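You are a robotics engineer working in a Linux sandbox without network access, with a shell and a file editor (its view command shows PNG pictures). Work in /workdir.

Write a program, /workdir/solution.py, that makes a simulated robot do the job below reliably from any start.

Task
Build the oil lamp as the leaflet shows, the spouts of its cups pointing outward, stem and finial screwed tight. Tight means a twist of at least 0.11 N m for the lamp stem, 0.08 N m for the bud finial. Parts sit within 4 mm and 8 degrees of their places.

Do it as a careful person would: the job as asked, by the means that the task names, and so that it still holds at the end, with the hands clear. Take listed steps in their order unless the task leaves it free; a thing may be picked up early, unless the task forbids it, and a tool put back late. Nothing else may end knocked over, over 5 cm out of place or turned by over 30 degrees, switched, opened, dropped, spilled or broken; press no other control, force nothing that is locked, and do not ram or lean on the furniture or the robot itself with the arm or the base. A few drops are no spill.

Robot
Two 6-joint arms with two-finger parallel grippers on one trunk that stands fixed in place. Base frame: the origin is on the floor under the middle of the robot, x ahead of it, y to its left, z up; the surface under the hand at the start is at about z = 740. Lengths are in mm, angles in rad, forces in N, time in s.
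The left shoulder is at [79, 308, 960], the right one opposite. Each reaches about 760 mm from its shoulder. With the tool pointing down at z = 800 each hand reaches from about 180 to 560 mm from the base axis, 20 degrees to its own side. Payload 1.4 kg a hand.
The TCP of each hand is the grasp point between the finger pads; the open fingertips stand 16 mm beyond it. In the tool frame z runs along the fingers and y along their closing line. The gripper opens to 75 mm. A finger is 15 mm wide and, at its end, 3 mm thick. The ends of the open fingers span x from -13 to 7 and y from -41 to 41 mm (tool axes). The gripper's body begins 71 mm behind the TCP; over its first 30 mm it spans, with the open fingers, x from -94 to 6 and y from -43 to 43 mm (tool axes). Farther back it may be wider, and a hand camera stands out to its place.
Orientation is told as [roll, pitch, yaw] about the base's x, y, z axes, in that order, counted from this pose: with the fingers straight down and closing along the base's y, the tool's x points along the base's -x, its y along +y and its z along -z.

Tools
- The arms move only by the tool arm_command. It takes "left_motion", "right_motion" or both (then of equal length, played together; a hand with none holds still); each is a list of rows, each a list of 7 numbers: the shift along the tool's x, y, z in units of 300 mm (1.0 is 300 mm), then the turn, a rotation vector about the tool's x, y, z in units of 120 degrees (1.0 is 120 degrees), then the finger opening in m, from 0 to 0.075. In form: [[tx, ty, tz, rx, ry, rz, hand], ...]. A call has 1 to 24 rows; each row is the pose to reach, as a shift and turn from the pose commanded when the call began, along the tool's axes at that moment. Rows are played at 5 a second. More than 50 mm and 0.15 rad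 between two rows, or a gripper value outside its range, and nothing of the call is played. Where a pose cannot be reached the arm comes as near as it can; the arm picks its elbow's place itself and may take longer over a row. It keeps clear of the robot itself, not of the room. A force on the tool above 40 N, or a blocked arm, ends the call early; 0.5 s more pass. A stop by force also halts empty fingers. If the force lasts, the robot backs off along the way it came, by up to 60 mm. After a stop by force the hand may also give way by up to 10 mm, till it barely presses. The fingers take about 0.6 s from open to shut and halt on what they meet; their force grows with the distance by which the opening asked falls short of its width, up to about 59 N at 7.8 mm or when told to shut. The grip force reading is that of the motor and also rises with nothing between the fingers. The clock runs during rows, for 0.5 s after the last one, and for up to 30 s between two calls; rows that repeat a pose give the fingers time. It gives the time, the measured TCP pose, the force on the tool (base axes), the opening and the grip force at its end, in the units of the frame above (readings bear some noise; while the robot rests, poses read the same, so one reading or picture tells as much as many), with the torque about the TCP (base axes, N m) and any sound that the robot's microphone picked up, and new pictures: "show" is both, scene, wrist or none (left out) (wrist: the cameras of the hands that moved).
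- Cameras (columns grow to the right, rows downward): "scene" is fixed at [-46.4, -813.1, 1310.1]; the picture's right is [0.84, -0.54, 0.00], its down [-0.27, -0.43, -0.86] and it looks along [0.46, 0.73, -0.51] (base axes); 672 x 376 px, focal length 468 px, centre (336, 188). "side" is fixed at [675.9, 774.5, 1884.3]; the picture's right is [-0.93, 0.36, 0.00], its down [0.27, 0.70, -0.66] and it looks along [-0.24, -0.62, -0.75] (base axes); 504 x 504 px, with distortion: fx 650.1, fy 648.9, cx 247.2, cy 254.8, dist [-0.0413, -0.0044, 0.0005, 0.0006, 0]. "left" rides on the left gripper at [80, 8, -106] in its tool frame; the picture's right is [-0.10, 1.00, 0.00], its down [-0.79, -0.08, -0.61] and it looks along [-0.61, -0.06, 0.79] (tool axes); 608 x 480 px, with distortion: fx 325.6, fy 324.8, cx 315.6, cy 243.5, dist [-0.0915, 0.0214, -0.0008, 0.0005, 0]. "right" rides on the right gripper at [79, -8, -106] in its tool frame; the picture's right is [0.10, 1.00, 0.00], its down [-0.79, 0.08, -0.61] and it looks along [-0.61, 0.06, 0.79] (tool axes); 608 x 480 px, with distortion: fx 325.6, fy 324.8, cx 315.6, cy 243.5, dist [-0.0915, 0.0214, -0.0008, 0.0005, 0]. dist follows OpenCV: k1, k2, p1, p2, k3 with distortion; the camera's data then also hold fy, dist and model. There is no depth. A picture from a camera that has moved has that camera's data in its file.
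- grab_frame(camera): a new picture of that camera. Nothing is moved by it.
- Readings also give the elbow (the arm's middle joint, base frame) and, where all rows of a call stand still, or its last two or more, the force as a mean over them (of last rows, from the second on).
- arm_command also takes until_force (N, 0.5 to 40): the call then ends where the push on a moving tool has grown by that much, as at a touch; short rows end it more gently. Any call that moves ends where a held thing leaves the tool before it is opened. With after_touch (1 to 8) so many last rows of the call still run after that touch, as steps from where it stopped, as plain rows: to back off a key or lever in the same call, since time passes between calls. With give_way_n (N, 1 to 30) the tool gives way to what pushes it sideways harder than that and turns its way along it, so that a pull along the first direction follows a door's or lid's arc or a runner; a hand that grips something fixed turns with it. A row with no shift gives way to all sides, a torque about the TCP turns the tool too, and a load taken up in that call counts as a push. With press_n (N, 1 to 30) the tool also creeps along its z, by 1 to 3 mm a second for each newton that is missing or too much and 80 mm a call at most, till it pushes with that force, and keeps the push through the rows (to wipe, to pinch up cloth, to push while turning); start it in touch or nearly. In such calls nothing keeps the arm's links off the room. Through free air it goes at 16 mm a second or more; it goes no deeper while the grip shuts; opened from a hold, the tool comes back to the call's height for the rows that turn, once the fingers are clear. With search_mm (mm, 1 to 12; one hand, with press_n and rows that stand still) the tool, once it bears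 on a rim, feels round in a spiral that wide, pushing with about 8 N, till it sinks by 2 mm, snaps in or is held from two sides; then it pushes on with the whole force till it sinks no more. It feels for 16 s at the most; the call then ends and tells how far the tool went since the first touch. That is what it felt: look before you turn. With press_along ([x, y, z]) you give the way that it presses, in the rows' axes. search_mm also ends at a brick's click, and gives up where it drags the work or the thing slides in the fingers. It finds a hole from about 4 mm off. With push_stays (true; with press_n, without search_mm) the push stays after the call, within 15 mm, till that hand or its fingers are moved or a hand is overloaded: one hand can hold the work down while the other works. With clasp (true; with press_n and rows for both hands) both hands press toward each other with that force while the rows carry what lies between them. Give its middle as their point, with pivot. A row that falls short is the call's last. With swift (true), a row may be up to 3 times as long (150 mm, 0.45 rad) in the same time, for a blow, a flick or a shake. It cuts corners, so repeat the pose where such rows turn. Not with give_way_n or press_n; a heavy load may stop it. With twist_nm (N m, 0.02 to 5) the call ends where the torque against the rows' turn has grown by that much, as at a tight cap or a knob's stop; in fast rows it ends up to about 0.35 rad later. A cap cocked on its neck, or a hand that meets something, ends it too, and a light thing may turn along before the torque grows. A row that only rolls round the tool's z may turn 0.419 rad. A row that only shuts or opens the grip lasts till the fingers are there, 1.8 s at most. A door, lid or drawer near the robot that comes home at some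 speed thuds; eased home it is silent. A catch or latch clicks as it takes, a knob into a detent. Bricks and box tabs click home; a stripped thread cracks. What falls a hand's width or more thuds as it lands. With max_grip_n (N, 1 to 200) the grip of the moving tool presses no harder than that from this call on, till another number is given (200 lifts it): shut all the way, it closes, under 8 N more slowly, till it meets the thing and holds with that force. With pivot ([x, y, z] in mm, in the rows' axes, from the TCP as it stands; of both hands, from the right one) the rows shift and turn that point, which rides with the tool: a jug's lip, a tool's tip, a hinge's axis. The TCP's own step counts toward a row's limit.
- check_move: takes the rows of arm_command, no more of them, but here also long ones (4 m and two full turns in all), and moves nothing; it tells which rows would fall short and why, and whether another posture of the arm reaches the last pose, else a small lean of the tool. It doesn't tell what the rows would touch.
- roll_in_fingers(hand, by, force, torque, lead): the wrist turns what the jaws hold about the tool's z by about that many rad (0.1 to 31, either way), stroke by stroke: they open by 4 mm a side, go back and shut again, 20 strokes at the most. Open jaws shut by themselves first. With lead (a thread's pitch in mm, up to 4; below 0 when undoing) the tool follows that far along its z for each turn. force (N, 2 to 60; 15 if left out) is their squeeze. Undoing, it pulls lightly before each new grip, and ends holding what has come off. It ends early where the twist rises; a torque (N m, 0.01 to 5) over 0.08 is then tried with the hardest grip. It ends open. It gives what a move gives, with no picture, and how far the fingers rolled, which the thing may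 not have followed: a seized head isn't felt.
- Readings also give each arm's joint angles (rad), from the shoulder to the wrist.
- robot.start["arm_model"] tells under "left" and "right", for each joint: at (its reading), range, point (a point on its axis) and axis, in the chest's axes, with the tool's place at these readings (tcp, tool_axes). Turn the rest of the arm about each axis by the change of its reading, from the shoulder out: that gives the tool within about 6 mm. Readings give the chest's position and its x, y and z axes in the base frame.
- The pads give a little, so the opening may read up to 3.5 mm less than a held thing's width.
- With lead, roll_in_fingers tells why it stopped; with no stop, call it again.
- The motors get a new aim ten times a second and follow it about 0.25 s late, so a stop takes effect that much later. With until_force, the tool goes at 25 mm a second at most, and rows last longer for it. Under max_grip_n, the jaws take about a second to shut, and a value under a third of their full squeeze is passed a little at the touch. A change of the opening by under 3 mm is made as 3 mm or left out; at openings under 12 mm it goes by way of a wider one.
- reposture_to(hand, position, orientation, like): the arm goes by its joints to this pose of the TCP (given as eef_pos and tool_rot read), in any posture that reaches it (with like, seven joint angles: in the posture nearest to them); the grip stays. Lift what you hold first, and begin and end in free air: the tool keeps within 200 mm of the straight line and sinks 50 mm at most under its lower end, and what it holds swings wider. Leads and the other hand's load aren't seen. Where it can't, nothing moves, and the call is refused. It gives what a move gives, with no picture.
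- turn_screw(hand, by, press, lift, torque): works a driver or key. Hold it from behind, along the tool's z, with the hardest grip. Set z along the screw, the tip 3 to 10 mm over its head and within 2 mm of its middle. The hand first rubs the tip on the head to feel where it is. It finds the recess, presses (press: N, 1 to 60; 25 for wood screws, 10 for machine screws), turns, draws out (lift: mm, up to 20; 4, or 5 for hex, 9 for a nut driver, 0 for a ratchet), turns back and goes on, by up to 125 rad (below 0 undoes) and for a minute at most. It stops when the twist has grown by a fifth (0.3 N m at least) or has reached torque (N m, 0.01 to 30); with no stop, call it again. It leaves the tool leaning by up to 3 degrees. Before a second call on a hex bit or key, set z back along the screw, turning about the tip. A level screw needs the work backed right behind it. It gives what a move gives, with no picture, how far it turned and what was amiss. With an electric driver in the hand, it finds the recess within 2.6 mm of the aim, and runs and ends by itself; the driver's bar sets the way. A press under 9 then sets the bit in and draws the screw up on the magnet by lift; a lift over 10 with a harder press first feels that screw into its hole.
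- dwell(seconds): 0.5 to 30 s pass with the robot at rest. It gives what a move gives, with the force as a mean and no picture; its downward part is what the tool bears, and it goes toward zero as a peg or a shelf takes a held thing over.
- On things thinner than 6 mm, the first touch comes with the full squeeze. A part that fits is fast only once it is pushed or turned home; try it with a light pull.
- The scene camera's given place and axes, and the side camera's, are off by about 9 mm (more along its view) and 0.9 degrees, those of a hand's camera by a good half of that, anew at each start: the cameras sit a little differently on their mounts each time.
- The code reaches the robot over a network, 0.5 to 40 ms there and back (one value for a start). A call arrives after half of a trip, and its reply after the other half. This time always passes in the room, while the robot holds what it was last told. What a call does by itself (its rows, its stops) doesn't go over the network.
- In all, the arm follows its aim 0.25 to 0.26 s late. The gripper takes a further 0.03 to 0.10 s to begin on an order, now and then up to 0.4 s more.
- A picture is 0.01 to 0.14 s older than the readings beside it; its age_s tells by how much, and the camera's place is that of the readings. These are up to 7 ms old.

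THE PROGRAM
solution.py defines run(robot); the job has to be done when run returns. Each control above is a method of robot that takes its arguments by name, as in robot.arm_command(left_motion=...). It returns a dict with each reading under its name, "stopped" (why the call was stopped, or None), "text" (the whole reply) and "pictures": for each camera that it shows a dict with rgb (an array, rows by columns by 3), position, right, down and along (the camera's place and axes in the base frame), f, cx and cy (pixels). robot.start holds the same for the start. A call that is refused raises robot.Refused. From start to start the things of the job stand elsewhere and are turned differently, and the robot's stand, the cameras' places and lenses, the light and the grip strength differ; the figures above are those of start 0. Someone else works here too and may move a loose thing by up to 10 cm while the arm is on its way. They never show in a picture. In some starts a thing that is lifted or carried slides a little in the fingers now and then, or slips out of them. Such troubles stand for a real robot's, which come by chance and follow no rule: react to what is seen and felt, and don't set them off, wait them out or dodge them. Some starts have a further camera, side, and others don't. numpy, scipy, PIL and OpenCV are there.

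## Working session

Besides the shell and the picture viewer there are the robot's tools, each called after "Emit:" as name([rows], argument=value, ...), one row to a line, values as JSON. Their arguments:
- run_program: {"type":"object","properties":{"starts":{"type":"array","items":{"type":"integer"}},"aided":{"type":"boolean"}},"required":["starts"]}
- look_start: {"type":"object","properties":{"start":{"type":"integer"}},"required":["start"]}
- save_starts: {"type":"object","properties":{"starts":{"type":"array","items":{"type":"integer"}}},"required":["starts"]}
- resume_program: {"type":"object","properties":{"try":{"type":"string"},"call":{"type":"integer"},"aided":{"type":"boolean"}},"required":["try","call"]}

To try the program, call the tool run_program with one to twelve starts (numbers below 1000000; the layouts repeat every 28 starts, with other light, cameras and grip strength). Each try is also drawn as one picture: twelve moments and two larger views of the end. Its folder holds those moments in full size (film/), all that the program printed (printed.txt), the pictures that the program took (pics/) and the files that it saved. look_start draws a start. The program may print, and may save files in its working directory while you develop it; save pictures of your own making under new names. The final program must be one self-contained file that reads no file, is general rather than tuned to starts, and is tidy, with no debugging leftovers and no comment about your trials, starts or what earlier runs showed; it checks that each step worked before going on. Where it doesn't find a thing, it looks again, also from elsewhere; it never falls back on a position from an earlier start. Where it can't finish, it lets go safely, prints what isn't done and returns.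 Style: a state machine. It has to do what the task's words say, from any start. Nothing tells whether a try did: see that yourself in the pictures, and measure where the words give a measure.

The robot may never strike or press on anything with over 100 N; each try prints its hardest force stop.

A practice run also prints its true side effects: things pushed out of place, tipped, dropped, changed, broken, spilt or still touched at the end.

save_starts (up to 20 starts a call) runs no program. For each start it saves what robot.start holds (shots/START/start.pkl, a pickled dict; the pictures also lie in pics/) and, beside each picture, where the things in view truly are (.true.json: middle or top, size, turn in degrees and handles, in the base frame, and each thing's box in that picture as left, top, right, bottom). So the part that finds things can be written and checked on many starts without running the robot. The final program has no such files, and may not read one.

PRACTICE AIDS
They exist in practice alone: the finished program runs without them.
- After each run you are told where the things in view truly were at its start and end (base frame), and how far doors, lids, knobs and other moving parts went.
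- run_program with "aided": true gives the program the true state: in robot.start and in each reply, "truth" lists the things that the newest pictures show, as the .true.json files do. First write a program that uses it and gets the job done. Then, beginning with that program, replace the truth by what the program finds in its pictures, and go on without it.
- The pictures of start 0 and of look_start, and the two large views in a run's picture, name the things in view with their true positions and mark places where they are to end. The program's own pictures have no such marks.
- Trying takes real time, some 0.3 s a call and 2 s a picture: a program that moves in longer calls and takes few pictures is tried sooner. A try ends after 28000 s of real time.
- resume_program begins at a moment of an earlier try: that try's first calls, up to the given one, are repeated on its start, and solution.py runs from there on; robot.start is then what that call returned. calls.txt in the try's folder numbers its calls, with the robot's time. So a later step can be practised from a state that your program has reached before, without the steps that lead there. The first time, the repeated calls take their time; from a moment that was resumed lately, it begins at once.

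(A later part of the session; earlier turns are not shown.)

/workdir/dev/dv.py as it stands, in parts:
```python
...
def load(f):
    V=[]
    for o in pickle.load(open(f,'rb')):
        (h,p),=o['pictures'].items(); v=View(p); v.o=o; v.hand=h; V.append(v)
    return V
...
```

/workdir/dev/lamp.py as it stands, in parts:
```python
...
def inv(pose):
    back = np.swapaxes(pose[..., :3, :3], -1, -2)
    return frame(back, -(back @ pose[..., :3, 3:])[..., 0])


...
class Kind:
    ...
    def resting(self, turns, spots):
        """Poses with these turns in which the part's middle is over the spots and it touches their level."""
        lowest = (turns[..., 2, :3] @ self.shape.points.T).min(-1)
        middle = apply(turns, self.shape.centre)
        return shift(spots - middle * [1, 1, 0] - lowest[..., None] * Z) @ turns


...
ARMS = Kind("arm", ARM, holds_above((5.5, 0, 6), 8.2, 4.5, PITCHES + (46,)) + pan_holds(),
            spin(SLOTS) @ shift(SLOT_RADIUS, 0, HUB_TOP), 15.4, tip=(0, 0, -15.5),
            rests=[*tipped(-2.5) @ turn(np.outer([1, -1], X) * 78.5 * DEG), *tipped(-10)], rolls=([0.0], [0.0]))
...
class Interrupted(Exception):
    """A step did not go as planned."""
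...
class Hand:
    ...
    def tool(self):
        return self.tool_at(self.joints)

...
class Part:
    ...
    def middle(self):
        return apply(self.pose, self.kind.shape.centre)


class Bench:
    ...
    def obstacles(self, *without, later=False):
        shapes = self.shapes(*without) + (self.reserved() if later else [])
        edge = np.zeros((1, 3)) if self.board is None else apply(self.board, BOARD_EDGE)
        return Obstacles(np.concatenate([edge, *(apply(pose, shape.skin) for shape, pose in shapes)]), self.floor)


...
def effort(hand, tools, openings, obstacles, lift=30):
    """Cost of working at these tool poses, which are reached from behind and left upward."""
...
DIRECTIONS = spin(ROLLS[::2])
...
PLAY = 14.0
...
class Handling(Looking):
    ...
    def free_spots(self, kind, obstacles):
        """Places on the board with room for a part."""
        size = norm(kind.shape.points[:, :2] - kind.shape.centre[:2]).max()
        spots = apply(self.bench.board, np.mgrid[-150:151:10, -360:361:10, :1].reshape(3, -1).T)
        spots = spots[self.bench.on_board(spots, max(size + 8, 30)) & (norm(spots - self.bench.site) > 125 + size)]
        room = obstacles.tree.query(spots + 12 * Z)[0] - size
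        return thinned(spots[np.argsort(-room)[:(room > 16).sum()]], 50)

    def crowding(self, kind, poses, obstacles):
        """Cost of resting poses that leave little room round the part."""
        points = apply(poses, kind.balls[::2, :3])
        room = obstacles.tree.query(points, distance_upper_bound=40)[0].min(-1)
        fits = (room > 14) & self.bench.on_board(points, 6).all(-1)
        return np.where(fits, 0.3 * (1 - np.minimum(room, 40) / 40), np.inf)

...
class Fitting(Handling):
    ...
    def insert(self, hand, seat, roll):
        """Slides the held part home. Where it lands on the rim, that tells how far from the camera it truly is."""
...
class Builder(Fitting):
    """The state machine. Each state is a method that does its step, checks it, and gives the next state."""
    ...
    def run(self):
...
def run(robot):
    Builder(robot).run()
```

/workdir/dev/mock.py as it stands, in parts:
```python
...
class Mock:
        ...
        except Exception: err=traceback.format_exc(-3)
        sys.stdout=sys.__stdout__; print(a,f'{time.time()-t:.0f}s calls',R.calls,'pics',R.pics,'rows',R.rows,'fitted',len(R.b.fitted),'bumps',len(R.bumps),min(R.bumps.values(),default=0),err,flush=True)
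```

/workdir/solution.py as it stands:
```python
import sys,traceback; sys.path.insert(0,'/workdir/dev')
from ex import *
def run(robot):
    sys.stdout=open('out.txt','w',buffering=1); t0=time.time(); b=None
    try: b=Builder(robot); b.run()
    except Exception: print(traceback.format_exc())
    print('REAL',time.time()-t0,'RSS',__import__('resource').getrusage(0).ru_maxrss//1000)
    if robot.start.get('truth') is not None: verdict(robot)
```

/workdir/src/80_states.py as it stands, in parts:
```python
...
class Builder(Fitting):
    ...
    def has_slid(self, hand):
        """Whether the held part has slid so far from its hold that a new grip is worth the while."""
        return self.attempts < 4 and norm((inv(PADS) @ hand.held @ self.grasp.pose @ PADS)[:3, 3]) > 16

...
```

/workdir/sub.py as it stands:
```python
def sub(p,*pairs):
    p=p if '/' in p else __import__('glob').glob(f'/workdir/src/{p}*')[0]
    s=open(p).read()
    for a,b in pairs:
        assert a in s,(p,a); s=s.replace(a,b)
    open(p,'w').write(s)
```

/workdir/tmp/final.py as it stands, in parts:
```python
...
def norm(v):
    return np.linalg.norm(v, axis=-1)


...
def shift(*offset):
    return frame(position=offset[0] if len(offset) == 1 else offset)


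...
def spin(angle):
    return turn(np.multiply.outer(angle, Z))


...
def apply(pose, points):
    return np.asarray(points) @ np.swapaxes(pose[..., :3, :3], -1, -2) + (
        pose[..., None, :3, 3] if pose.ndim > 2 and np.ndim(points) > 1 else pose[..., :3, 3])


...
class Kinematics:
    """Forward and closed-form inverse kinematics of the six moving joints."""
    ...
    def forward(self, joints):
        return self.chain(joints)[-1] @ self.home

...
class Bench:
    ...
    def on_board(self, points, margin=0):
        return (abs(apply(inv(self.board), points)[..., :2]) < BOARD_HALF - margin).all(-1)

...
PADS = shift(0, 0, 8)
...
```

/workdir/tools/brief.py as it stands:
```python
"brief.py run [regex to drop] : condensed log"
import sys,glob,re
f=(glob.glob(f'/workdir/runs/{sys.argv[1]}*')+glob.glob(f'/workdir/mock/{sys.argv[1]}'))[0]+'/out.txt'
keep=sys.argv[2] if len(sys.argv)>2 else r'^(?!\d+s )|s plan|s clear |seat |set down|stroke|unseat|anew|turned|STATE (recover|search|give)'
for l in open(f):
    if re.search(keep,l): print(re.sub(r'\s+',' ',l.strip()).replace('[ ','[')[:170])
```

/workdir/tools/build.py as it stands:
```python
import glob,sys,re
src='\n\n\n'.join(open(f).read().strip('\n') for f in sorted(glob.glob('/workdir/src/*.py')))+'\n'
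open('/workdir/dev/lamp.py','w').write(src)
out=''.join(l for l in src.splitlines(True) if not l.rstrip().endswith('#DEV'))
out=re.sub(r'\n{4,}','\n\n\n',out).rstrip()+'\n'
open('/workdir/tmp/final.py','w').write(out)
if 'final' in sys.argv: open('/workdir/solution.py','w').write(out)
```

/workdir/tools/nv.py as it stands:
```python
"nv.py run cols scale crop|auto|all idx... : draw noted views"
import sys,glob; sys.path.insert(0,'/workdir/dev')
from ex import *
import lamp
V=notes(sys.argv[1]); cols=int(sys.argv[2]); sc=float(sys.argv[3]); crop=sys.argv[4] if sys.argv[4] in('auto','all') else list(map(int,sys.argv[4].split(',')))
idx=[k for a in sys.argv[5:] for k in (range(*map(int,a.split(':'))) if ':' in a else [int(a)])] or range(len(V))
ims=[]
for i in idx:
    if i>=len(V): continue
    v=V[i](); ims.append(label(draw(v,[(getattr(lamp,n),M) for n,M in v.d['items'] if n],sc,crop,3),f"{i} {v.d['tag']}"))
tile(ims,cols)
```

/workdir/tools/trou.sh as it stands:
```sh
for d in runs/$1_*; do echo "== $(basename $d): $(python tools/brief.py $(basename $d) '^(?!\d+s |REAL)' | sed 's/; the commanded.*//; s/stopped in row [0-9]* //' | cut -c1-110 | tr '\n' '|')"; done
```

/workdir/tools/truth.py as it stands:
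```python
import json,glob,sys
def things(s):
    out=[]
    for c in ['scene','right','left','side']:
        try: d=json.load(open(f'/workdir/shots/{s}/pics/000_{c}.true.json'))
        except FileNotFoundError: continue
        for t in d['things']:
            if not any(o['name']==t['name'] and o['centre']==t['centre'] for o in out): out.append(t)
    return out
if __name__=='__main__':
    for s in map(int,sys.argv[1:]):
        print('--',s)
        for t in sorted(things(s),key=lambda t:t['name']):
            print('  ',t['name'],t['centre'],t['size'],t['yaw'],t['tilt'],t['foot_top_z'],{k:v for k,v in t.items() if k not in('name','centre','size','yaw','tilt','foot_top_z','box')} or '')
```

```bash
cd /workdir; cat > tmp/tgive.py <<'E'
import sys; sys.path.insert(0,'/workdir/dev'); import os; os.makedirs('/workdir/mock/m_give',exist_ok=True); os.chdir('/workdir/mock/m_give')
from mock import *
import lamp
lamp.note=lambda *a:None
R=Mock(4); b=lamp.Builder(R)
def boom(*a): raise lamp.Interrupted('test')
b.insert=boom
if sys.argv[1]=='1': b.best_rest=boom
b.run()
print([h.obj for h in R.H.values()],[ (p.kind.name,p.middle.round()) for p in R.b.loose if p.kind is ARMS],R.bumps,[h.tool[:3,3].round() for h in b.hands])
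E
(python tmp/tgive.py 0 | tail -3) & python tmp/tgive.py 1 | tail -3; wait; cd dev; python mock.py 7,3 & python mock.py 12; wait; ls ../runs/047_start158 ../runs/047_start158/film
```

```text
lay_down: test
Not done: 5 x arm not fitted; 1 x collar not fitted; 1 x stem not fitted; 5 x cup not fitted; 1 x dish not fitted; 1 x finial not fitted
[None, None] [('arm', array([503., 116., 779.])), ('arm', array([503., 158., 779.])), ('arm', array([503., 200., 779.])), ('arm', array([503., 242., 779.])), ('arm', array([503., 284., 779.]))] {} [array([ 190.,  515., 1000.]), array([ 190., -515., 1000.])]
lay_down: no room to set the arm down
Not done: 5 x arm not fitted; 1 x collar not fitted; 1 x stem not fitted; 5 x cup not fitted; 1 x dish not fitted; 1 x finial not fitted
[None, None] [('arm', array([503., 116., 779.])), ('arm', array([503., 158., 779.])), ('arm', array([503., 200., 779.])), ('arm', array([503., 284., 779.])), ('arm', array([385.,   7., 767.]))] {} [array([ 190.,  515., 1000.]), array([ 190., -515., 1000.])]
12 247s calls 438 pics 175 rows 2609 fitted 13 bumps 1 -2.2838818510381316 
7,3 256s calls 448 pics 187 rows 2786 fitted 14 bumps 0 0 
../runs/047_start158:
calls.txt
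film
film.png
moves.pkl
notes.pkl
out.txt
pics
printed.txt
solution.py

../runs/047_start158/film:
00_0s.png
01_58s.png
02_99s.png
03_156s.png
04_223s.png
05_350s.png
06_500s.png
07_730s.png
08_864s.png
09_1065s.png
10_1250s.png
11_1479s.png
```

```bash
cd /workdir; (python tmp/tgive.py 0 > tmp/g0.txt) & python tmp/tgive.py 1 > tmp/g1.txt; wait; cut -c1-200 tmp/g0.txt; echo; cut -c1-200 tmp/g1.txt; grep -E "MOCK|: |built|fallen|Not" mock/m_start12/out.txt | cut -c1-200 | tail
```

```text
mount: test
mount: test
lay_down: no room to set the arm down
lay_down: no room to set the arm down
lay_down: no room to set the arm down
lay_down: no room to set the arm down
lay_down: no room to set the arm down
lay_down: no room to set the arm down
lay_down: no room to set the arm down
lay_down: no room to set the arm down
lay_down: no room to set the arm down
lay_down: no room to set the arm down
Not done: 5 x arm not fitted; 1 x collar not fitted; 1 x stem not fitted; 5 x cup not fitted; 1 x dish not fitted; 1 x finial not fitted
[None, None] [('arm', array([503., 116., 779.])), ('arm', array([503., 158., 779.])), ('arm', array([503., 200., 779.])), ('arm', array([503., 284., 779.])), ('arm', array([385.,   7., 767.]))] {} [ar

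lay_down: test
lay_down: test
lay_down: test
lay_down: test
lay_down: test
lay_down: test
lay_down: test
lay_down: test
lay_down: test
lay_down: test
lay_down: test
lay_down: test
lay_down: test
Not done: 5 x arm not fitted; 1 x collar not fitted; 1 x stem not fitted; 5 x cup not fitted; 1 x dish not fitted; 1 x finial not fitted
[None, None] [('arm', array([503., 116., 779.])), ('arm', array([503., 158., 779.])), ('arm', array([503., 200., 779.])), ('arm', array([503., 242., 779.])), ('arm', array([503., 284., 779.]))] {} [ar
MOCK bump -2.3 [503.94 302.35 762.65] stem
The lamp is built.
```

```bash
cd /workdir; grep -E "fitted#|STATE|seat |stroke|MOCK" mock/m_start12/out.txt | cut -c1-150 | tail -42; cat > tmp/tgive2.py <<'E'
import sys; sys.path.insert(0,'/workdir/dev'); import os; os.chdir('/workdir/mock/m_give')
from mock import *
import lamp
lamp.note=lambda *a:None
R=Mock(4); b=lamp.Builder(R)
def boom(*a):
    hand=b.holder; kind=hand.part.kind; obstacles=b.bench.obstacles(later=True)
    spots=b.free_spots(kind,obstacles); print('spots',spots.round(), 'site',b.bench.site)
    print([(p.kind.name,p.middle.round()) for p in b.bench.loose])
    poses=kind.resting(DIRECTIONS[None]@kind.rests[:,None],spots[:,None,None])
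    print('crowd',np.isfinite(b.crowding(kind,poses,obstacles)).sum((0,2)))
    print('effort',np.isfinite(effort(hand,poses@inv(hand.held),hand.width+PLAY,obstacles)).sum((0,2)))
    sys.exit()
b.insert=boom
b.run()
E
python tmp/tgive2.py
```

```text
180s STATE choose
180s STATE plan
182s STATE pick
184s STATE lay_down
187s STATE choose
187s STATE plan
187s STATE pick
188s STATE carry
188s seat cup right 1 0.61 0.00 10.41 slide 1.29
191s fitted#210 arm 1 0.57 221 [-0.29 -0.01 -0.07][-0.04 -0.05 0.05]
191s STATE mount
191s fitted#211 arm 1 0.58 208 [-0.23 -0.02 -0.09][-0.08 0.05 0.03]
193s fitted#215 arm 1 0.58 195 [-0.19 -0.01 -0.06][-0.11 0.17 0.02]
195s fitted#219 arm 1 0.57 204 [-0.2  0.01 0.01][-0.09 0.17 0.01]
197s fitted#223 arm 1 0.55 186 [-0.15 0.08 0.05][ 0.  0.15 -0.06]
198s fitted#226 cup 1 0.51 194 [-0.03 0.04 0.28][-0.  -0.21 -0.04]
198s STATE choose
198s STATE plan
198s STATE pick
200s STATE carry
200s seat dish right 0 0.00 120.00 19.77 slide 0.96
201s STATE mount
203s fitted#235 dish 0 0.69 199 [ 0.04 -0.02 -0.13][-0.01 -0.03 0.21]
203s STATE choose
203s STATE plan
203s STATE pick
204s STATE carry
204s seat finial right 0 0.00 -30.00 15.35 slide 1.12
205s STATE mount
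208s fitted#244 finial 0 0.50 100 [-0.25 0.96 1.32][-0.87 -0.35 -0.04]
208s STATE choose
208s STATE tighten
208s stroke finial right 3.33 8.40 1.00
212s fitted#247 finial 0 0.49 130 [0.27 0.18 0.16][-0.08 0.72 -0.09]
218s fitted#249 finial 0 0.54 127 [0.15 0.22 0.11][-0.1  0.02 -0.06]
218s STATE choose
218s STATE inspect
235s fitted#252 cup 3 0.56 134 [-0.  0.1  0.31][ 0.15 -0.19 0.32]
235s fitted#253 cup 0 0.56 98 [0.12 0.01 0.47][-0.38 -1.12 -0.01]
236s fitted#254 cup 4 0.57 92 [-0.03 0.12 0.12][-0.12 -0.59 0.08]
236s fitted#255 cup 2 0.49 192 [-0.16 0.12 0.3 ][ 0.07 -0.11 -0.07]
236s fitted#256 cup 1 0.55 153 [-0.08 -0.05 0.42][-0.02 -0.09 -0.29]
spots [[ 365. -231.  749.]
 [ 375. -181.  749.]
 [ 375. -171.  749.]
 [ 385. -171.  749.]
 [ 475. -141.  749.]
 [ 525. -181.  749.]
 [ 525. -131.  749.]
 [ 525. -121.  749.]
 [ 565. -331.  749.]
 [ 565. -291.  749.]
 [ 535. -181.  749.]
 [ 535. -131.  749.]
 [ 535. -111.  749.]
 [ 534.  -71.  749.]] site [374.42  -1.34 749.  ]
[('arm', array([502., 115., 779.])), ('arm', array([502., 157., 779.])), ('arm', array([502., 199., 779.])), ('arm', array([502., 282., 779.])), ('dish', array([ 461., -313.,  761.])), ('cup', array([ 450., -223.,  763.])), ('cup', array([ 526., -444.,  753.])), ('collar', array([613., -21., 756.])), ('cup', array([ 615., -228.,  761.])), ('finial', array([593.,  89., 761.])), ('cup', array([ 314., -340.,  763.])), ('cup', array([ 329., -442.,  754.])), ('stem', array([384., 249., 761.]))]
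crowd [168 168 168]
effort [0 0 0]
```

```bash
cd /workdir; python - <<'E'
from sub import sub
sub('60',("        self.vain_looks, self.rest_spots = [], []\n","        self.vain_looks, self.rest_spots, self.cramped = [], [], 0\n"),
("""        \"\"\"Places on the board with room for a part.\"\"\"
""","""        \"\"\"Places on the board with room for a part; close to the lamp only once room has run short.\"\"\"
"""),
("""        spots = spots[self.bench.on_board(spots, max(size + 8, 30)) & (norm(spots - self.bench.site) > 125 + size)]
""","""        beside_lamp = norm(spots - self.bench.site) > size + (70 if self.cramped else 125)
        spots = spots[self.bench.on_board(spots, max(size + 8, 30)) & beside_lamp]
"""),
("self.bench.obstacles(part, later=True)\n        rests","self.bench.obstacles(part, later=not self.cramped)\n        rests"),
("hand.part.kind, self.bench.obstacles(later=True)","hand.part.kind, self.bench.obstacles(later=not self.cramped)"),
("""        if not np.isfinite(cost):
            raise Interrupted(f"no room""","""        if not np.isfinite(cost):
            self.cramped += 1
            raise Interrupted(f"no room"""))
sub('80',("            self.vain_looks, self.rest_spots = [], []\n","            self.vain_looks, self.rest_spots, self.cramped = [], [], 0\n"),
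("""        self.direct = False
        self.set_down""","""        self.set_down"""),
("""    def has_slid(self, hand):
        \"\"\"Whether the held part has slid so far from its hold that a new grip is worth the while.\"\"\"
        return self.attempts < 4 and norm((inv(PADS) @ hand.held @ self.grasp.pose @ PADS)[:3, 3]) > 16
""","""    def needs_new_grip(self, hand):
        \"\"\"Whether the held part has slid far or has failed to go in, while there may be room to lay it down.\"\"\"
        slid = self.attempts < 4 and norm((inv(PADS) @ hand.held @ self.grasp.pose @ PADS)[:3, 3]) > 16
        return (slid or self.refits > 2) and self.cramped < 2
"""),
("if not np.isfinite(cost) or self.refits > 2 or self.has_slid(hand):","if not np.isfinite(cost) or self.needs_new_grip(hand):"),
("self.lay_down if self.has_slid(hand) else","self.lay_down if self.needs_new_grip(hand) else"))
E
python tools/build.py; python tools/lint.py | grep -v undefined
sed -i "s/'fitted',len(R.b.fitted),/'fitted',len(R.b.fitted),[(p.kind.name,p.middle.round()) for p in R.b.loose],/" dev/mock.py
(python tmp/tgive.py 0 > tmp/g0.txt) & (cd dev; python mock.py 12); wait; cut -c1-250 tmp/g0.txt
```

```text
12 213s calls 438 pics 175 rows 2609 fitted 13 [('stem', array([345., -30., 760.]))] bumps 1 -2.2838818510381316 
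mount: test
mount: test
lay_down: no room to set the arm down
mount: test
mount: test
mount: test
mount: test
mount: test
mount: test
mount: test
Not done: 5 x arm not fitted; 1 x collar not fitted; 1 x stem not fitted; 5 x cup not fitted; 1 x dish not fitted; 1 x finial not fitted
[None, None] [('arm', array([503., 116., 779.])), ('arm', array([503., 158., 779.])), ('arm', array([503., 200., 779.])), ('arm', array([503., 284., 779.])), ('arm', array([ 427., -120.,  767.]))] {} [array([ 190.,  515., 1000.]), array([ 190., -515.
```

```bash
cd /workdir; grep -n -E "#[0-9]+ |STATE|fallen|: " runs/047_start158/out.txt | grep -B14 -A12 "finial has fallen" | cut -c1-170; grep -n "left the tool" runs/047_start158/calls.txt | cut -c1-200; grep -c . runs/047_start158/calls.txt
```

```text
1024
```

```bash
cd /workdir; grep -n -E "STATE|fallen|: |plan|seat |set down" runs/047_start158/out.txt | grep -A28 -m1 "plan finial" | cut -c1-170
```

```text
813:138s plan finial [ 560.51 -188.1   759.41] right False 0.00 3.06 0.04 0.42 0
814:138s STATE pick
821:139s STATE lay_down
822:141s set down finial right [ 485.49 -279.39  749.  ] 0.00 0.67 76
826:141s STATE choose
827:141s STATE plan
828:141s plan finial [ 489.03 -282.62  774.86] right True 0.00 0.56 0.00 0.42 0
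829:141s STATE pick
835:142s STATE mount
836:142s seat finial right 0 0.06 -30.00 16.43
850:143s STATE choose
851:143s STATE tighten
860:tighten: the fingers missed the finial
861:145s STATE recover
879:recover: the finial does not sit in its place
880:149s STATE recover
897:153s STATE choose
898:153s STATE search
936:not found: finial
937:157s STATE choose
938:157s STATE search
1000:not found: finial
1001:173s STATE choose
1002:173s STATE search
1029:182s STATE choose
1030:182s STATE plan
1032:182s STATE turn
1034:turn: no hand can turn the stem
1035:182s STATE recover
```

Emit:
run_program(starts=[363,383,390,365,367,370,372,376])

```text
start 363: the program ran to its end; ended at 1486 s after 952 calls; force stops 0; side effects: none; picture: runs/059_start363/film.png
truly, at the start (base frame, mm): lamp arm middle [404.0, 384.0, 780.0], turned 0.0 degrees; oil cup middle [328.0, -65.0, 762.0], turned 114.0 degrees; lamp arm middle [404.0, 342.0, 780.0], turned 0.0 degrees; oil cup middle [386.0, -342.0, 753.0], turned 20.0 degrees; lamp arm middle [404.0, 300.0, 780.0], turned 0.0 degrees; oil cup middle [240.0, -226.0, 762.0], turned -63.0 degrees; lamp arm middle [404.0, 258.0, 780.0], turned 0.0 degrees; oil cup middle [501.0, 87.0, 762.0], turned 64.0 degrees; lamp arm middle [404.0, 216.0, 780.0], turned 0.0 degrees; oil cup middle [246.0, -39.0, 762.0], turned -84.0 degrees; locking collar middle [239.0, 289.0, 757.0], turned 126.0 degrees; top dish middle [434.0, -201.0, 761.0], turned -169.0 degrees; lamp stem middle [236.0, 43.0, 761.0], turned 129.0 degrees; bud finial middle [416.0, -38.0, 760.0], turned -150.0 degrees; oil lamp base middle [375.0, 50.0, 805.0], turned -90.0 degrees; red felt board middle [365.0, 50.0, 762.0], turned -90.0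 degrees
truly, at the end (base frame, mm): lamp arm middle [404.0, 3.0, 821.0], turned -61.0 degrees; oil cup middle [471.0, 73.0, 844.0], turned 13.0 degrees; lamp arm middle [434.0, 66.0, 821.0], turned 11.0 degrees; oil cup middle [310.0, -16.0, 844.0], turned -136.0 degrees; lamp arm middle [336.0, 12.0, 821.0], turned -133.0 degrees; oil cup middle [423.0, -30.0, 844.0], turned -61.0 degrees; lamp arm middle [322.0, 80.0, 821.0], turned 155.0 degrees; oil cup middle [388.0, 151.0, 844.0], turned 83.0 degrees; lamp arm middle [384.0, 114.0, 821.0], turned 83.0 degrees; oil cup middle [288.0, 96.0, 844.0], turned 155.0 degrees; locking collar middle [376.0, 54.0, 844.0], turned -26.0 degrees; top dish middle [376.0, 56.0, 920.0], turned 126.0 degrees; lamp stem middle [376.0, 55.0, 897.0], turned -88.0 degrees; bud finial middle [376.0, 55.0, 954.0], turned 27.0 degrees; red pill case middle [280.0, 675.0, 749.0], turned 90.0 degrees; brass paperweight middle [370.0, 675.0, 748.0], turned 100.0 degrees

start 383: the program ran to its end; ended at 1447 s after 1017 calls; force stops 1, the hardest at 40 N; side effects: none; picture: runs/059_start383/film.png
truly, at the start (base frame, mm): lamp arm middle [699.0, -156.0, 780.0], turned -45.0 degrees; oil cup middle [171.0, -662.0, 754.0], turned -59.0 degrees; lamp arm middle [669.0, -185.0, 780.0], turned -45.0 degrees; oil cup middle [487.0, -475.0, 762.0], turned -136.0 degrees; lamp arm middle [639.0, -215.0, 780.0], turned -45.0 degrees; oil cup middle [94.0, -529.0, 762.0], turned -154.0 degrees; lamp arm middle [610.0, -245.0, 780.0], turned -45.0 degrees; oil cup middle [223.0, -408.0, 762.0], turned -139.0 degrees; lamp arm middle [580.0, -274.0, 780.0], turned -45.0 degrees; oil cup middle [277.0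, -309.0, 762.0], turned -53.0 degrees; locking collar middle [571.0, -65.0, 757.0], turned 12.0 degrees; top dish middle [287.0, -618.0, 761.0], turned -145.0 degrees; lamp stem middle [555.0, -499.0, 754.0], turned -15.0 degrees; bud finial middle [232.0, -692.0, 758.0], turned -121.0 degrees; oil lamp base middle [442.0, -371.0, 805.0], turned -135.0 degrees; red felt board middle [435.0, -364.0, 762.0], turned -135.0 degrees
truly, at the end (base frame, mm): lamp arm middle [430.0, -315.0, 821.0], turned 103.0 degrees; oil cup middle [516.0, -436.0, 844.0], turned -40.0 degrees; lamp arm middle [494.0, -342.0, 821.0], turned 31.0 degrees; oil cup middle [406.0, -462.0, 844.0], turned -112.0 degrees; lamp arm middle [384.0, -368.0, 821.0], turned 175.0 degrees; oil cup middle [422.0, -278.0, 844.0], turned 103.0 degrees; lamp arm middle [420.0, -427.0, 821.0], turned -113.0 degrees; oil cup middle [347.0, -364.0, 844.0], turned 175.0 degrees; lamp arm middle [488.0, -412.0, 821.0], turned -41.0 degrees; oil cup middle [526.0, -323.0, 844.0], turned 31.0 degrees; locking collar middle [443.0, -373.0, 844.0], turned -33.0 degrees; top dish middle [443.0, -372.0, 920.0], turned -52.0 degrees; lamp stem middle [443.0, -373.0, 897.0], turned 165.0 degrees; bud finial middle [443.0, -373.0, 954.0], turned 84.0 degrees; oil lamp base middle [443.0, -373.0, 805.0], turned 157.0 degrees; red felt board middle [435.0, -364.0, 762.0], turned -135.0 degrees

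start 390: the program ran to its end; ended at 1740 s after 1154 calls; force stops 0; side effects: none; picture: runs/059_start390/film.png
truly, at the start (base frame, mm): lamp arm middle [554.0, 334.0, 780.0], turned 0.0 degrees; oil cup middle [704.0, -191.0, 756.0], turned -89.0 degrees; lamp arm middle [554.0, 292.0, 780.0], turned 0.0 degrees; oil cup middle [374.0, 42.0, 762.0], turned 145.0 degrees; lamp arm middle [554.0, 250.0, 780.0], turned 0.0 degrees; oil cup middle [635.0, -97.0, 762.0], turned 17.0 degrees; lamp arm middle [554.0, 208.0, 780.0], turned 0.0 degrees; oil cup middle [416.0, -389.0, 753.0], turned 22.0 degrees; lamp arm middle [554.0, 166.0, 780.0], turned 0.0 degrees; oil cup middle [686.0, -355.0, 758.0], turned -149.0 degrees; locking collar middle [468.0, 181.0, 757.0], turned 87.0 degrees; top dish middle [509.0, -155.0, 761.0], turned 34.0 degrees; lamp stem middle [379.0, 172.0, 760.0], turned 54.0 degrees; bud finial middle [497.0, -253.0, 760.0], turned 168.0 degrees; oil lamp base middle [525.0, 0.0, 805.0], turned -90.0 degrees; red felt board middle [515.0, 0.0, 762.0], turned -90.0 degrees
truly, at the end (base frame, mm): lamp arm middle [449.0, 96.0, 821.0], turned 68.0 degrees; oil cup middle [463.0, 131.0, 844.0], turned 69.0 degrees; lamp arm middle [486.0, 37.0, 821.0], turned -4.0 degrees; oil cup middle [353.0, 103.0, 844.0], turned 141.0 degrees; lamp arm middle [442.0, -16.0, 821.0], turned -76.0 degrees; oil cup middle [524.0, 35.0, 844.0], turned -3.0 degrees; lamp arm middle [382.0, 79.0, 821.0], turned 140.0 degrees; oil cup middle [451.0, -53.0, 844.0], turned -77.0 degrees; lamp arm middle [377.0, 9.0, 821.0], turned -148.0 degrees; oil cup middle [345.0, -11.0, 844.0], turned -148.0 degrees; locking collar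 middle [426.0, 41.0, 844.0], turned 31.0 degrees; top dish middle [428.0, 42.0, 920.0], turned 16.0 degrees; lamp stem middle [427.0, 41.0, 897.0], turned 52.0 degrees; bud finial middle [427.0, 41.0, 954.0], turned 96.0 degrees; brown mailer right front ear middle [396.0, 775.0, 741.0], turned to -0.0 degrees (shut 90.0, open 0.0)
truly, parts that move: brown mailer right front ear turns from 90 (shut) to 0 (open) degrees: -0 at the start, -0 to -0 on the way, -0 at the end; brown mailer right inner wall turns from 90 (shut) to 0 (open) degrees: 0 at the start, 0 to 0 on the way, 0 at the end

start 365: the program ran to its end; ended at 1378 s after 941 calls; force stops 0; side effects: none; picture: runs/059_start365/film.png
truly, at the start (base frame, mm): lamp arm middle [504.0, 384.0, 780.0], turned 0.0 degrees; oil cup middle [590.0, -65.0, 762.0], turned 84.0 degrees; lamp arm middle [504.0, 342.0, 780.0], turned 0.0 degrees; oil cup middle [435.0, -62.0, 762.0], turned -88.0 degrees; lamp arm middle [504.0, 300.0, 780.0], turned 0.0 degrees; oil cup middle [449.0, -242.0, 762.0], turned -124.0 degrees; lamp arm middle [504.0, 258.0, 780.0], turned 0.0 degrees; oil cup middle [379.0, -139.0, 762.0], turned 116.0 degrees; lamp arm middle [504.0, 216.0, 780.0], turned 0.0 degrees; oil cup middle [387.0, -345.0, 753.0], turned -177.0 degrees; locking collar middle [589.0, 149.0, 757.0], turned -25.0 degrees; top dish middle [607.0, -264.0, 761.0], turned 177.0 degrees; lamp stem middle [706.0, 324.0, 752.0], turned 33.0 degrees; bud finial middle [364.0, 85.0, 760.0], turned 112.0 degrees; red pill case middle [380.0, 675.0, 749.0], turned 90.0 degrees; brass paperweight middle [470.0, 675.0, 748.0], turned 100.0 degrees
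truly, at the end (base frame, mm): lamp arm middle [424.0, 68.0, 821.0], turned -1.0 degrees; oil cup middle [462.0, 68.0, 844.0], turned -1.0 degrees; lamp arm middle [317.0, 104.0, 821.0], turned 143.0 degrees; oil cup middle [393.0, -23.0, 844.0], turned -73.0 degrees; lamp arm middle [317.0, 35.0, 821.0], turned -145.0 degrees; oil cup middle [287.0, 127.0, 844.0], turned 143.0 degrees; lamp arm middle [383.0, 125.0, 821.0], turned 71.0 degrees; oil cup middle [286.0, 13.0, 844.0], turned -145.0 degrees; lamp arm middle [382.0, 13.0, 821.0], turned -73.0 degrees; oil cup middle [395.0, 161.0, 844.0], turned 71.0 degrees; locking collar middle [365.0, 69.0, 844.0], turned 48.0 degrees; top dish middle [365.0, 70.0, 920.0], turned -177.0 degrees; lamp stem middle [365.0, 69.0, 897.0], turned -3.0 degrees; bud finial middle [365.0, 69.0, 954.0], turned -30.0 degrees; red pill case middle [380.0, 675.0, 749.0], turned 90.0 degrees; brass paperweight middle [470.0, 675.0, 748.0], turned 100.0 degrees

start 367: the program ran to its end; ended at 1489 s after 951 calls; force stops 0; side effects: none; picture: runs/059_start367/film.png
truly, at the start (base frame, mm): lamp arm middle [504.0, 384.0, 780.0], turned 0.0 degrees; oil cup middle [395.0, 185.0, 762.0], turned 12.0 degrees; lamp arm middle [504.0, 342.0, 780.0], turned 0.0 degrees; oil cup middle [375.0, -347.0, 753.0], turned -82.0 degrees; lamp arm middle [504.0, 300.0, 780.0], turned 0.0 degrees; oil cup middle [655.0, -85.0, 757.0], turned -94.0 degrees; lamp arm middle [504.0, 258.0, 780.0], turned 0.0 degrees; oil cup middle [602.0, 47.0, 762.0], turned -31.0 degrees; lamp arm middle [504.0, 216.0, 780.0], turned 0.0 degrees; oil cup middle [436.0, -147.0, 762.0], turned 164.0 degrees; locking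 collar middle [650.0, 152.0, 753.0], turned -104.0 degrees; top dish middle [484.0, -344.0, 755.0], turned -65.0 degrees; lamp stem middle [319.0, 27.0, 760.0], turned -14.0 degrees; bud finial middle [500.0, -166.0, 760.0], turned -139.0 degrees; oil lamp base middle [475.0, 50.0, 805.0], turned -90.0 degrees; red pill case middle [380.0, 675.0, 749.0], turned 90.0 degrees
truly, at the end (base frame, mm): lamp arm middle [444.0, 37.0, 821.0], turned -8.0 degrees; oil cup middle [300.0, 0.0, 844.0], turned -152.0 degrees; lamp arm middle [411.0, 98.0, 821.0], turned 64.0 degrees; oil cup middle [402.0, -50.0, 844.0], turned -80.0 degrees; lamp arm middle [396.0, -13.0, 821.0], turned -80.0 degrees; oil cup middle [481.0, 32.0, 844.0], turned -8.0 degrees; lamp arm middle [333.0, 18.0, 821.0], turned -152.0 degrees; oil cup middle [428.0, 132.0, 844.0], turned 64.0 degrees; lamp arm middle [342.0, 86.0, 821.0], turned 136.0 degrees; oil cup middle [315.0, 112.0, 844.0], turned 139.0 degrees; locking collar middle [385.0, 46.0, 844.0], turned 89.0 degrees; top dish middle [385.0, 46.0, 920.0], turned 72.0 degrees; lamp stem middle [385.0, 45.0, 897.0], turned -62.0 degrees; bud finial middle [385.0, 45.0, 954.0], turned 133.0 degrees; brown mailer right front ear middle [346.0, 825.0, 741.0], turned to -0.0 degrees (shut 90.0, open 0.0)
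truly, parts that move: brown mailer right front ear turns from 90 (shut) to 0 (open) degrees: -0 at the start, -0 to -0 on the way, -0 at the end

start 370: the program ran to its end; ended at 1480 s after 949 calls; force stops 0; side effects: none; picture: runs/059_start370/film.png
truly, at the start (base frame, mm): lamp arm middle [554.0, 434.0, 780.0], turned 0.0 degrees; oil cup middle [489.0, -187.0, 762.0], turned 12.0 degrees; lamp arm middle [554.0, 392.0, 780.0], turned 0.0 degrees; oil cup middle [364.0, -151.0, 762.0], turned -19.0 degrees; lamp arm middle [554.0, 350.0, 780.0], turned 0.0 degrees; oil cup middle [606.0, -42.0, 762.0], turned -67.0 degrees; lamp arm middle [554.0, 308.0, 780.0], turned 0.0 degrees; oil cup middle [408.0, 106.0, 762.0], turned 175.0 degrees; lamp arm middle [554.0, 266.0, 780.0], turned 0.0 degrees; oil cup middle [653.0, 66.0, 762.0], turned 76.0 degrees; locking collar middle [465.0, 351.0, 757.0], turned 95.0 degrees; top dish middle [616.0, -155.0, 761.0], turned -126.0 degrees; lamp stem middle [387.0, 407.0, 761.0], turned 176.0 degrees; bud finial middle [390.0, 28.0, 760.0], turned -53.0 degrees; oil lamp base middle [525.0, 100.0, 805.0], turned -90.0 degrees; red felt board middle [515.0, 100.0, 762.0], turned -90.0 degrees
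truly, at the end (base frame, mm): lamp arm middle [480.0, 129.0, 821.0], turned -31.0 degrees; oil cup middle [407.0, 65.0, 844.0], turned -104.0 degrees; lamp arm middle [416.0, 102.0, 821.0], turned -103.0 degrees; oil cup middle [512.0, 109.0, 844.0], turned -30.0 degrees; lamp arm middle [371.0, 155.0, 821.0], turned -175.0 degrees; oil cup middle [503.0, 222.0, 844.0], turned 41.0 degrees; lamp arm middle [475.0, 198.0, 821.0], turned 41.0 degrees; oil cup middle [333.0, 151.0, 844.0], turned -176.0 degrees; lamp arm middle [407.0, 214.0, 821.0], turned 113.0 degrees; oil cup middle [393.0, 248.0, 844.0], turned 113.0 degrees; locking collar middle [429.0, 160.0, 844.0], turned -55.0 degrees; top dish middle [429.0, 159.0, 920.0], turned -164.0 degrees; lamp stem middle [430.0, 159.0, 897.0], turned -93.0 degrees; bud finial middle [430.0, 159.0, 954.0], turned -137.0 degrees; red pill case middle [430.0, 725.0, 749.0], turned 90.0 degrees

start 372: the program ran to its end; ended at 1591 s after 1044 calls; force stops 0; side effects: none; picture: runs/059_start372/film.png
truly, at the start (base frame, mm): lamp arm middle [454.0, 384.0, 780.0], turned 0.0 degrees; oil cup middle [316.0, 83.0, 762.0], turned -99.0 degrees; lamp arm middle [454.0, 342.0, 780.0], turned 0.0 degrees; oil cup middle [299.0, -69.0, 762.0], turned 44.0 degrees; lamp arm middle [454.0, 300.0, 780.0], turned 0.0 degrees; oil cup middle [541.0, -258.0, 762.0], turned 148.0 degrees; lamp arm middle [454.0, 258.0, 780.0], turned 0.0 degrees; oil cup middle [599.0, -153.0, 753.0], turned 67.0 degrees; lamp arm middle [454.0, 216.0, 780.0], turned 0.0 degrees; oil cup middle [273.0, 12.0, 762.0], turned -1.0 degrees; locking collar middle [537.0, 116.0, 757.0], turned 49.0 degrees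; top dish middle [424.0, -137.0, 761.0], turned -73.0 degrees; lamp stem middle [303.0, 254.0, 760.0], turned 168.0 degrees; bud finial middle [536.0, -338.0, 751.0], turned 169.0 degrees; oil lamp base middle [425.0, 50.0, 805.0], turned -90.0 degrees; red felt board middle [415.0, 50.0, 762.0], turned -90.0 degrees
truly, at the end (base frame, mm): lamp arm middle [482.0, 52.0, 821.0], turned 5.0 degrees; oil cup middle [444.0, 141.0, 844.0], turned 78.0 degrees; lamp arm middle [447.0, -8.0, 821.0], turned -66.0 degrees; oil cup middle [174.0, -33.0, 59.0], turned 49.0 degrees; lamp arm middle [379.0, 7.0, 821.0], turned -138.0 degrees; oil cup middle [351.0, -17.0, 844.0], turned -138.0 degrees; lamp arm middle [373.0, 76.0, 821.0], turned 149.0 degrees; oil cup middle [340.0, 96.0, 844.0], turned 150.0 degrees; lamp arm middle [436.0, 104.0, 821.0], turned 77.0 degrees; oil cup middle [462.0, -42.0, 844.0], turned -67.0 degrees; locking collar middle [423.0, 46.0, 844.0], turned 13.0 degrees; top dish middle [424.0, -137.0, 761.0], turned -73.0 degrees; lamp stem middle [423.0, 46.0, 897.0], turned -99.0 degrees; bud finial middle [536.0, -339.0, 751.0], turned 169.0 degrees; red pill case middle [330.0, 675.0, 749.0], turned 90.0 degrees; brass paperweight middle [420.0, 675.0, 748.0], turned 100.0 degrees

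start 376: the program ran to its end; ended at 1367 s after 904 calls; force stops 0; side effects: none; picture: runs/059_start376/film.png
truly, at the start (base frame, mm): lamp arm middle [454.0, 334.0, 780.0], turned 0.0 degrees; oil cup middle [518.0, -365.0, 762.0], turned -85.0 degrees; lamp arm middle [454.0, 292.0, 780.0], turned 0.0 degrees; oil cup middle [375.0, -386.0, 753.0], turned -116.0 degrees; lamp arm middle [454.0, 250.0, 780.0], turned 0.0 degrees; oil cup middle [570.0, -130.0, 762.0], turned -37.0 degrees; lamp arm middle [454.0, 208.0, 780.0], turned 0.0 degrees; oil cup middle [543.0, -52.0, 762.0], turned 18.0 degrees; lamp arm middle [454.0, 166.0, 780.0], turned 0.0 degrees; oil cup middle [331.0, -183.0, 762.0], turned 39.0 degrees; locking collar middle [313.0, 102.0, 757.0], turned 152.0 degrees; top dish middle [598.0, -278.0, 755.0], turned 4.0 degrees; lamp stem middle [588.0, 90.0, 756.0], turned -49.0 degrees; bud finial middle [307.0, 20.0, 760.0], turned -81.0 degrees; oil lamp base middle [425.0, 0.0, 805.0], turned -90.0 degrees; red pill case middle [330.0, 625.0, 749.0], turned 90.0 degrees
truly, at the end (base frame, mm): lamp arm middle [409.0, -41.0, 821.0], turned -10.0 degrees; oil cup middle [282.0, 39.0, 844.0], turned 134.0 degrees; lamp arm middle [297.0, -57.0, 821.0], turned -154.0 degrees; oil cup middle [364.0, -127.0, 844.0], turned -83.0 degrees; lamp arm middle [359.0, -89.0, 821.0], turned -82.0 degrees; oil cup middle [445.0, -47.0, 844.0], turned -10.0 degrees; lamp arm middle [309.0, 12.0, 821.0], turned 134.0 degrees; oil cup middle [395.0, 55.0, 844.0], turned 62.0 degrees; lamp arm middle [378.0, 22.0, 821.0], turned 62.0 degrees; oil cup middle [263.0, -74.0, 844.0], turned -154.0 degrees; locking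 collar middle [351.0, -30.0, 844.0], turned 13.0 degrees; top dish middle [350.0, -31.0, 920.0], turned 39.0 degrees; lamp stem middle [350.0, -31.0, 897.0], turned -9.0 degrees; bud finial middle [350.0, -31.0, 954.0], turned 31.0 degrees
truly, parts that move: brown mailer right inner wall turns from 90 (shut) to 0 (open) degrees: 0 at the start, 0 to 0 on the way, 0 at the end
```

```bash
cd /workdir; sh tools/trou.sh 059 | cut -c1-400; grep -v " tap " runs/059_start372/out.txt | grep -B16 -A22 -m1 "cup has fallen" | cut -c1-180
```

```text
== 059_start363: pick: left hand out of reach, approached as far as the arm can|pick: the cup is not where it was|The lamp is built.|
== 059_start365: pick: the finial is not where it was|The lamp is built.|
== 059_start367: pick: the collar is not where it was|mount: the lamp is not where it was|mount: the lamp is not where it was|The lamp is built.|
== 059_start370: The lamp is built.|
== 059_start372: pick: (left hand): the held thing left the tool|the arm has fallen|mount: the arm has slipped out of the fingers|the arm has fallen|pick: (left hand): the held thing left the tool|the arm has fallen|carry: (left hand): the held thing left the tool|the cup has fallen|pick: the cup is not where it was|not found: cup|pick: the cup is not where it was|not found: cup|not found: cup|Not
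== 059_start376: pick: the cup is not where it was|The lamp is built.|
== 059_start383: The lamp is built.|
== 059_start390: The lamp is built.|
133s STATE plan
133s plan cup [296.7  -68.25 763.65] left True 0.00 0.69 0.00 0.00 0
133s STATE pick
133s examine#313 cup 0.53 [-0.17 -2.86 1.87][-1.16 0.27 0.85]
135s retilt#314 cup 0.53 0.53 [298.33 -70.25 765.38] 0.90 73.51
140s retilt#315 cup 0.53 0.52 [298.29 -70.43 765.21] 1.05 69.89
140s anew#316 cup 0.53 [298.38 -70.14 765.46] 0.64
141s refind#317 cup 0.48 242 [-2.26 0.67 0.23][ 0.17 -0.39 -0.07]
141s at grasp [ 0.25 -0.08 -0.64][ 0.07 -0.04 0.14] [-1.5, 4.3, 1.4]
141s grip 40.90
141s     moving [ 0.58 -0.57 -0.02][ 0.25 0.06 -0.05]
142s held#318 0.30 0.31 255 [-1.38 0.12 0.71][-0.28 0.33 0.3 ]
142s STATE carry
142s seat cup left 3 0.09 0.00 15.16 slide 1.26
carry: stopped in row 4 (left hand): the held thing left the tool; the commanded pose is now the measured one
143s STATE recover
the cup has fallen
145s lamp#319 0.41 1566 [ 0.96 3.53 -0.27][ 0.28 -0.14 -0.06]
146s     moving [ 0.72 -0.21 -0.28][ 0.16 0.09 -0.2 ]
148s lamp#320 0.42 1589 [ 0.94 -0.88 0.71][-0.02 -0.24 -0.12]
149s fitted#321 cup 1 0.12 100 [-0.25 -0.2 -0.3 ][ 0.28 -0.63 -0.03]
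149s fitted#322 cup 3 0.11 100 [-0.34 0.61 0.15][-0.43 -0.47 0.15]
149s fitted#323 cup 2 0.49 179 [ 0.88 -0.01 -0.56][ 0.61 1.63 -0.74]
149s spout [  0.   -44.31 -43.67 -32.66]
149s fitted#324 cup 4 0.50 180 [0.25 0.05 0.16][-0.27 0.34 0.51]
149s spout [  0.   -33.81 -38.42 -43.08]
149s fitted#325 cup 0 0.36 112 [-0.32 0.11 -0.89][-0.34 1.37 -0.1 ]
149s fitted#326 cup 0 0.44 106 [-0.88 1.63 -2.5 ][-0.31 2.64 -0.88]
149s spout [  0.   -21.5  -14.03 -20.84]
149s STATE choose
149s STATE search
150s     moving [-0.13 0.27 -0.34][ 0.2 -0.11 -0.13]
150s explored#327 left 919.25 190.55 0 [0, 0, 0, 1, 0, 0]
150s explored#328 left 53.97 108.32 2 [0, 0, 0, 1, 0, 0]
153s retilt#329 finial 0.19 0.18 [317.46 -72.26 761.93] 87.70 -5.63
153s part#330 finial 0.19 [318.6  -72.61 760.27] 89.76 2.06 300.36
156s retilt#331 dish 0.44 0.47 [533.18 -88.93 760.03] 9.85 24.06
156s part#332 dish 0.44 [535.99 -90.77 761.81] 1.73 -179.54 526.19
158s retilt#333 dish 0.43 0.44 [534.12 -88.21 757.39] 8.93 175.62
```

```bash
cd /workdir; grep -n "left the tool" runs/059_start372/calls.txt | cut -c1-260; head -3 runs/059_start372/calls.txt | cut -c1-200; grep -n "moves.pkl" -B6 -A6 dev/ex.py | cut -c1-220 | head -40; python tools/nv.py 059_start372 3 0.7 0,0,608,480 313 318 319 320 327 328
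```

```text
1 0.8 s reposture_to
2 2.9 s arm_command
3 3.7 s reposture_to
```

View /workdir/tmp/a.png

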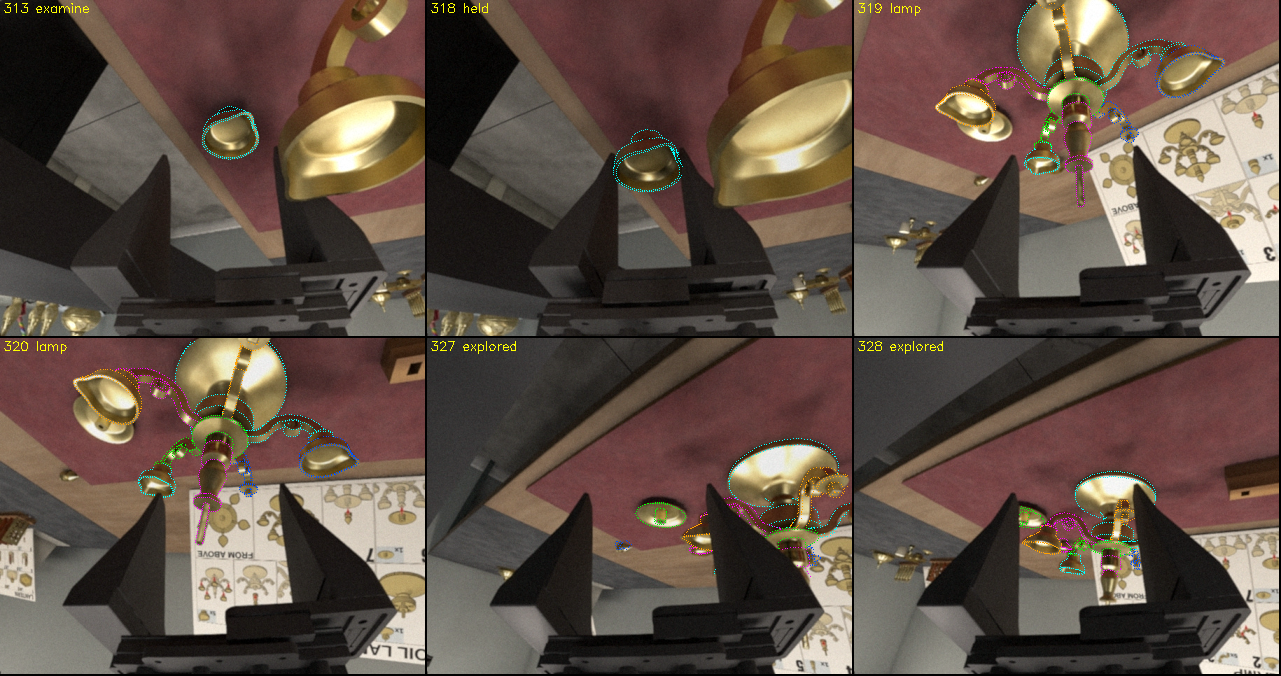

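```bash
cd /workdir; grep -rn "moves.pkl" dev/*.py src/*.py tools/*.py | cut -c1-330
```

```text
dev/lamp.py:910:        with open("moves.pkl", "ab") as f: __import__("pickle").dump((self.name, path, np.array(aims), self.joints, hold, self.part and self.part.kind.name), f)  #DEV
dev/mock.py:124:        for f in('notes.pkl','moves.pkl'): os.path.exists(f) and os.remove(f)
dev/mock2.py:124:        for f in('notes.pkl','moves.pkl'): os.path.exists(f) and os.remove(f)
src/40_hand.py:249:        with open("moves.pkl", "ab") as f: __import__("pickle").dump((self.name, path, np.array(aims), self.joints, hold, self.part and self.part.kind.name), f)  #DEV
tools/lags.py:7:    with open(d+'/moves.pkl','rb') as f:
```

```bash
cd /workdir; cat > tmp/carry.py <<'E'
import sys,glob,re; sys.path.insert(0,'/workdir/dev')
from ex import *
def moves(d):
    out=[]
    with open(d+'/moves.pkl','rb') as f:
        while True:
            try: out.append(pickle.load(f))
            except EOFError: return out
tot=[];
for d in sorted(glob.glob('runs/05[5-9]_start*')):
    st=int(d.split('start')[1]); S=pickle.load(open(f'shots/{st%28}/start.pkl','rb'))
    K={n:Kinematics(S['arm_model'][n],np.array(S['chest position'])) for n in('left','right')}
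    l=[l for l in open(d+'/out.txt') if ' board ' in l][-1]; v=np.array(re.findall(r'-?\d+\.?\d*',l.split('board')[1])[:6],float)
    B=shift(v[:3])@spin(v[5]*DEG); M=moves(d)
    for i,(n,path,aims,q,hold,part) in enumerate(M):
        if part and len(aims)>3:
            P=apply(inv(B),K[n].forward(aims)[:,:3,3])
            if norm(P[-1]-P[0])>60: tot.append((P[:,0].min(),min(P[0,0],P[-1,0]),P[:,2].max(),max(P[0,2],P[-1,2]),len(P),(P[:,0]<-130).sum(),d,i,part))
    if st==372:
        k=max(i for i,m in enumerate(M) if m[5]=='cup')
        for n,path,aims,q,hold,part in M[k-1:k+3]: print(n,part,K[n].forward(path[0])[:3,3].round(),K[n].forward(path[-1])[:3,3].round(),len(aims))
        print(v)
A=np.array([t[:6] for t in tot]); print(len(A),'carries; beyond -130:',(A[:,0]<-130).sum(),'beyond -160',(A[:,0]<-160).sum(),'beyond -185',(A[:,0]<-185).sum(),'ends beyond -130',(A[:,1]<-130).sum(),'rows',A[:,4].sum(),'rows beyond -130',A[:,5].sum())
print('height above board',np.percentile(A[:,2],[10,50,90,99]),'above ends',np.percentile(A[:,2]-A[:,3],[10,50,90,99]))
for t in sorted(tot)[:12]: print(np.round(t[:6]),*t[6:])
E
python tmp/carry.py
```

```text
right cup [341. 101. 873.] [342. 100. 863.] 5
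right cup [342. 100. 865.] [343. 100. 866.] 2
right None [342. 100. 865.] [348.  87. 905.] 6
right None [346.  87. 902.] [284. -65. 812.] 32
[414.45  53.96 749.     0.     0.     0.2 ]
1081 carries; beyond -130: 196 beyond -160 88 beyond -185 34 ends beyond -130 122 rows 16488.0 rows beyond -130 1214.0
height above board [ 76.82 156.55 253.67 320.95] above ends [  0.    24.72  98.21 149.4 ]
[-234. -147.  253.  144.   20.   10.] runs/056_start285 185 cup
[-228. -162.  187.  147.   29.   29.] runs/056_start290 197 cup
[-222. -113.  289.   99.   37.   30.] runs/059_start390 261 cup
[-217. -170.  190.  131.   31.   17.] runs/058_start357 92 arm
[-217. -145.  254.  144.   22.   10.] runs/057_start325 187 cup
[-216. -177.  213.  146.   32.   20.] runs/055_start255 165 cup
[-212. -163.  114.   62.   21.   12.] runs/056_start305 30 finial
[-210. -174.  254.  138.   33.   12.] runs/055_start268 172 cup
[-210. -168.  193.  128.   31.   17.] runs/058_start353 101 arm
[-209. -174.  261.  139.   30.   18.] runs/059_start367 166 cup
[-209. -172.  252.  138.   19.    9.] runs/056_start296 163 cup
[-207. -176.  257.  151.   40.   13.] runs/055_start253 164 cup
```

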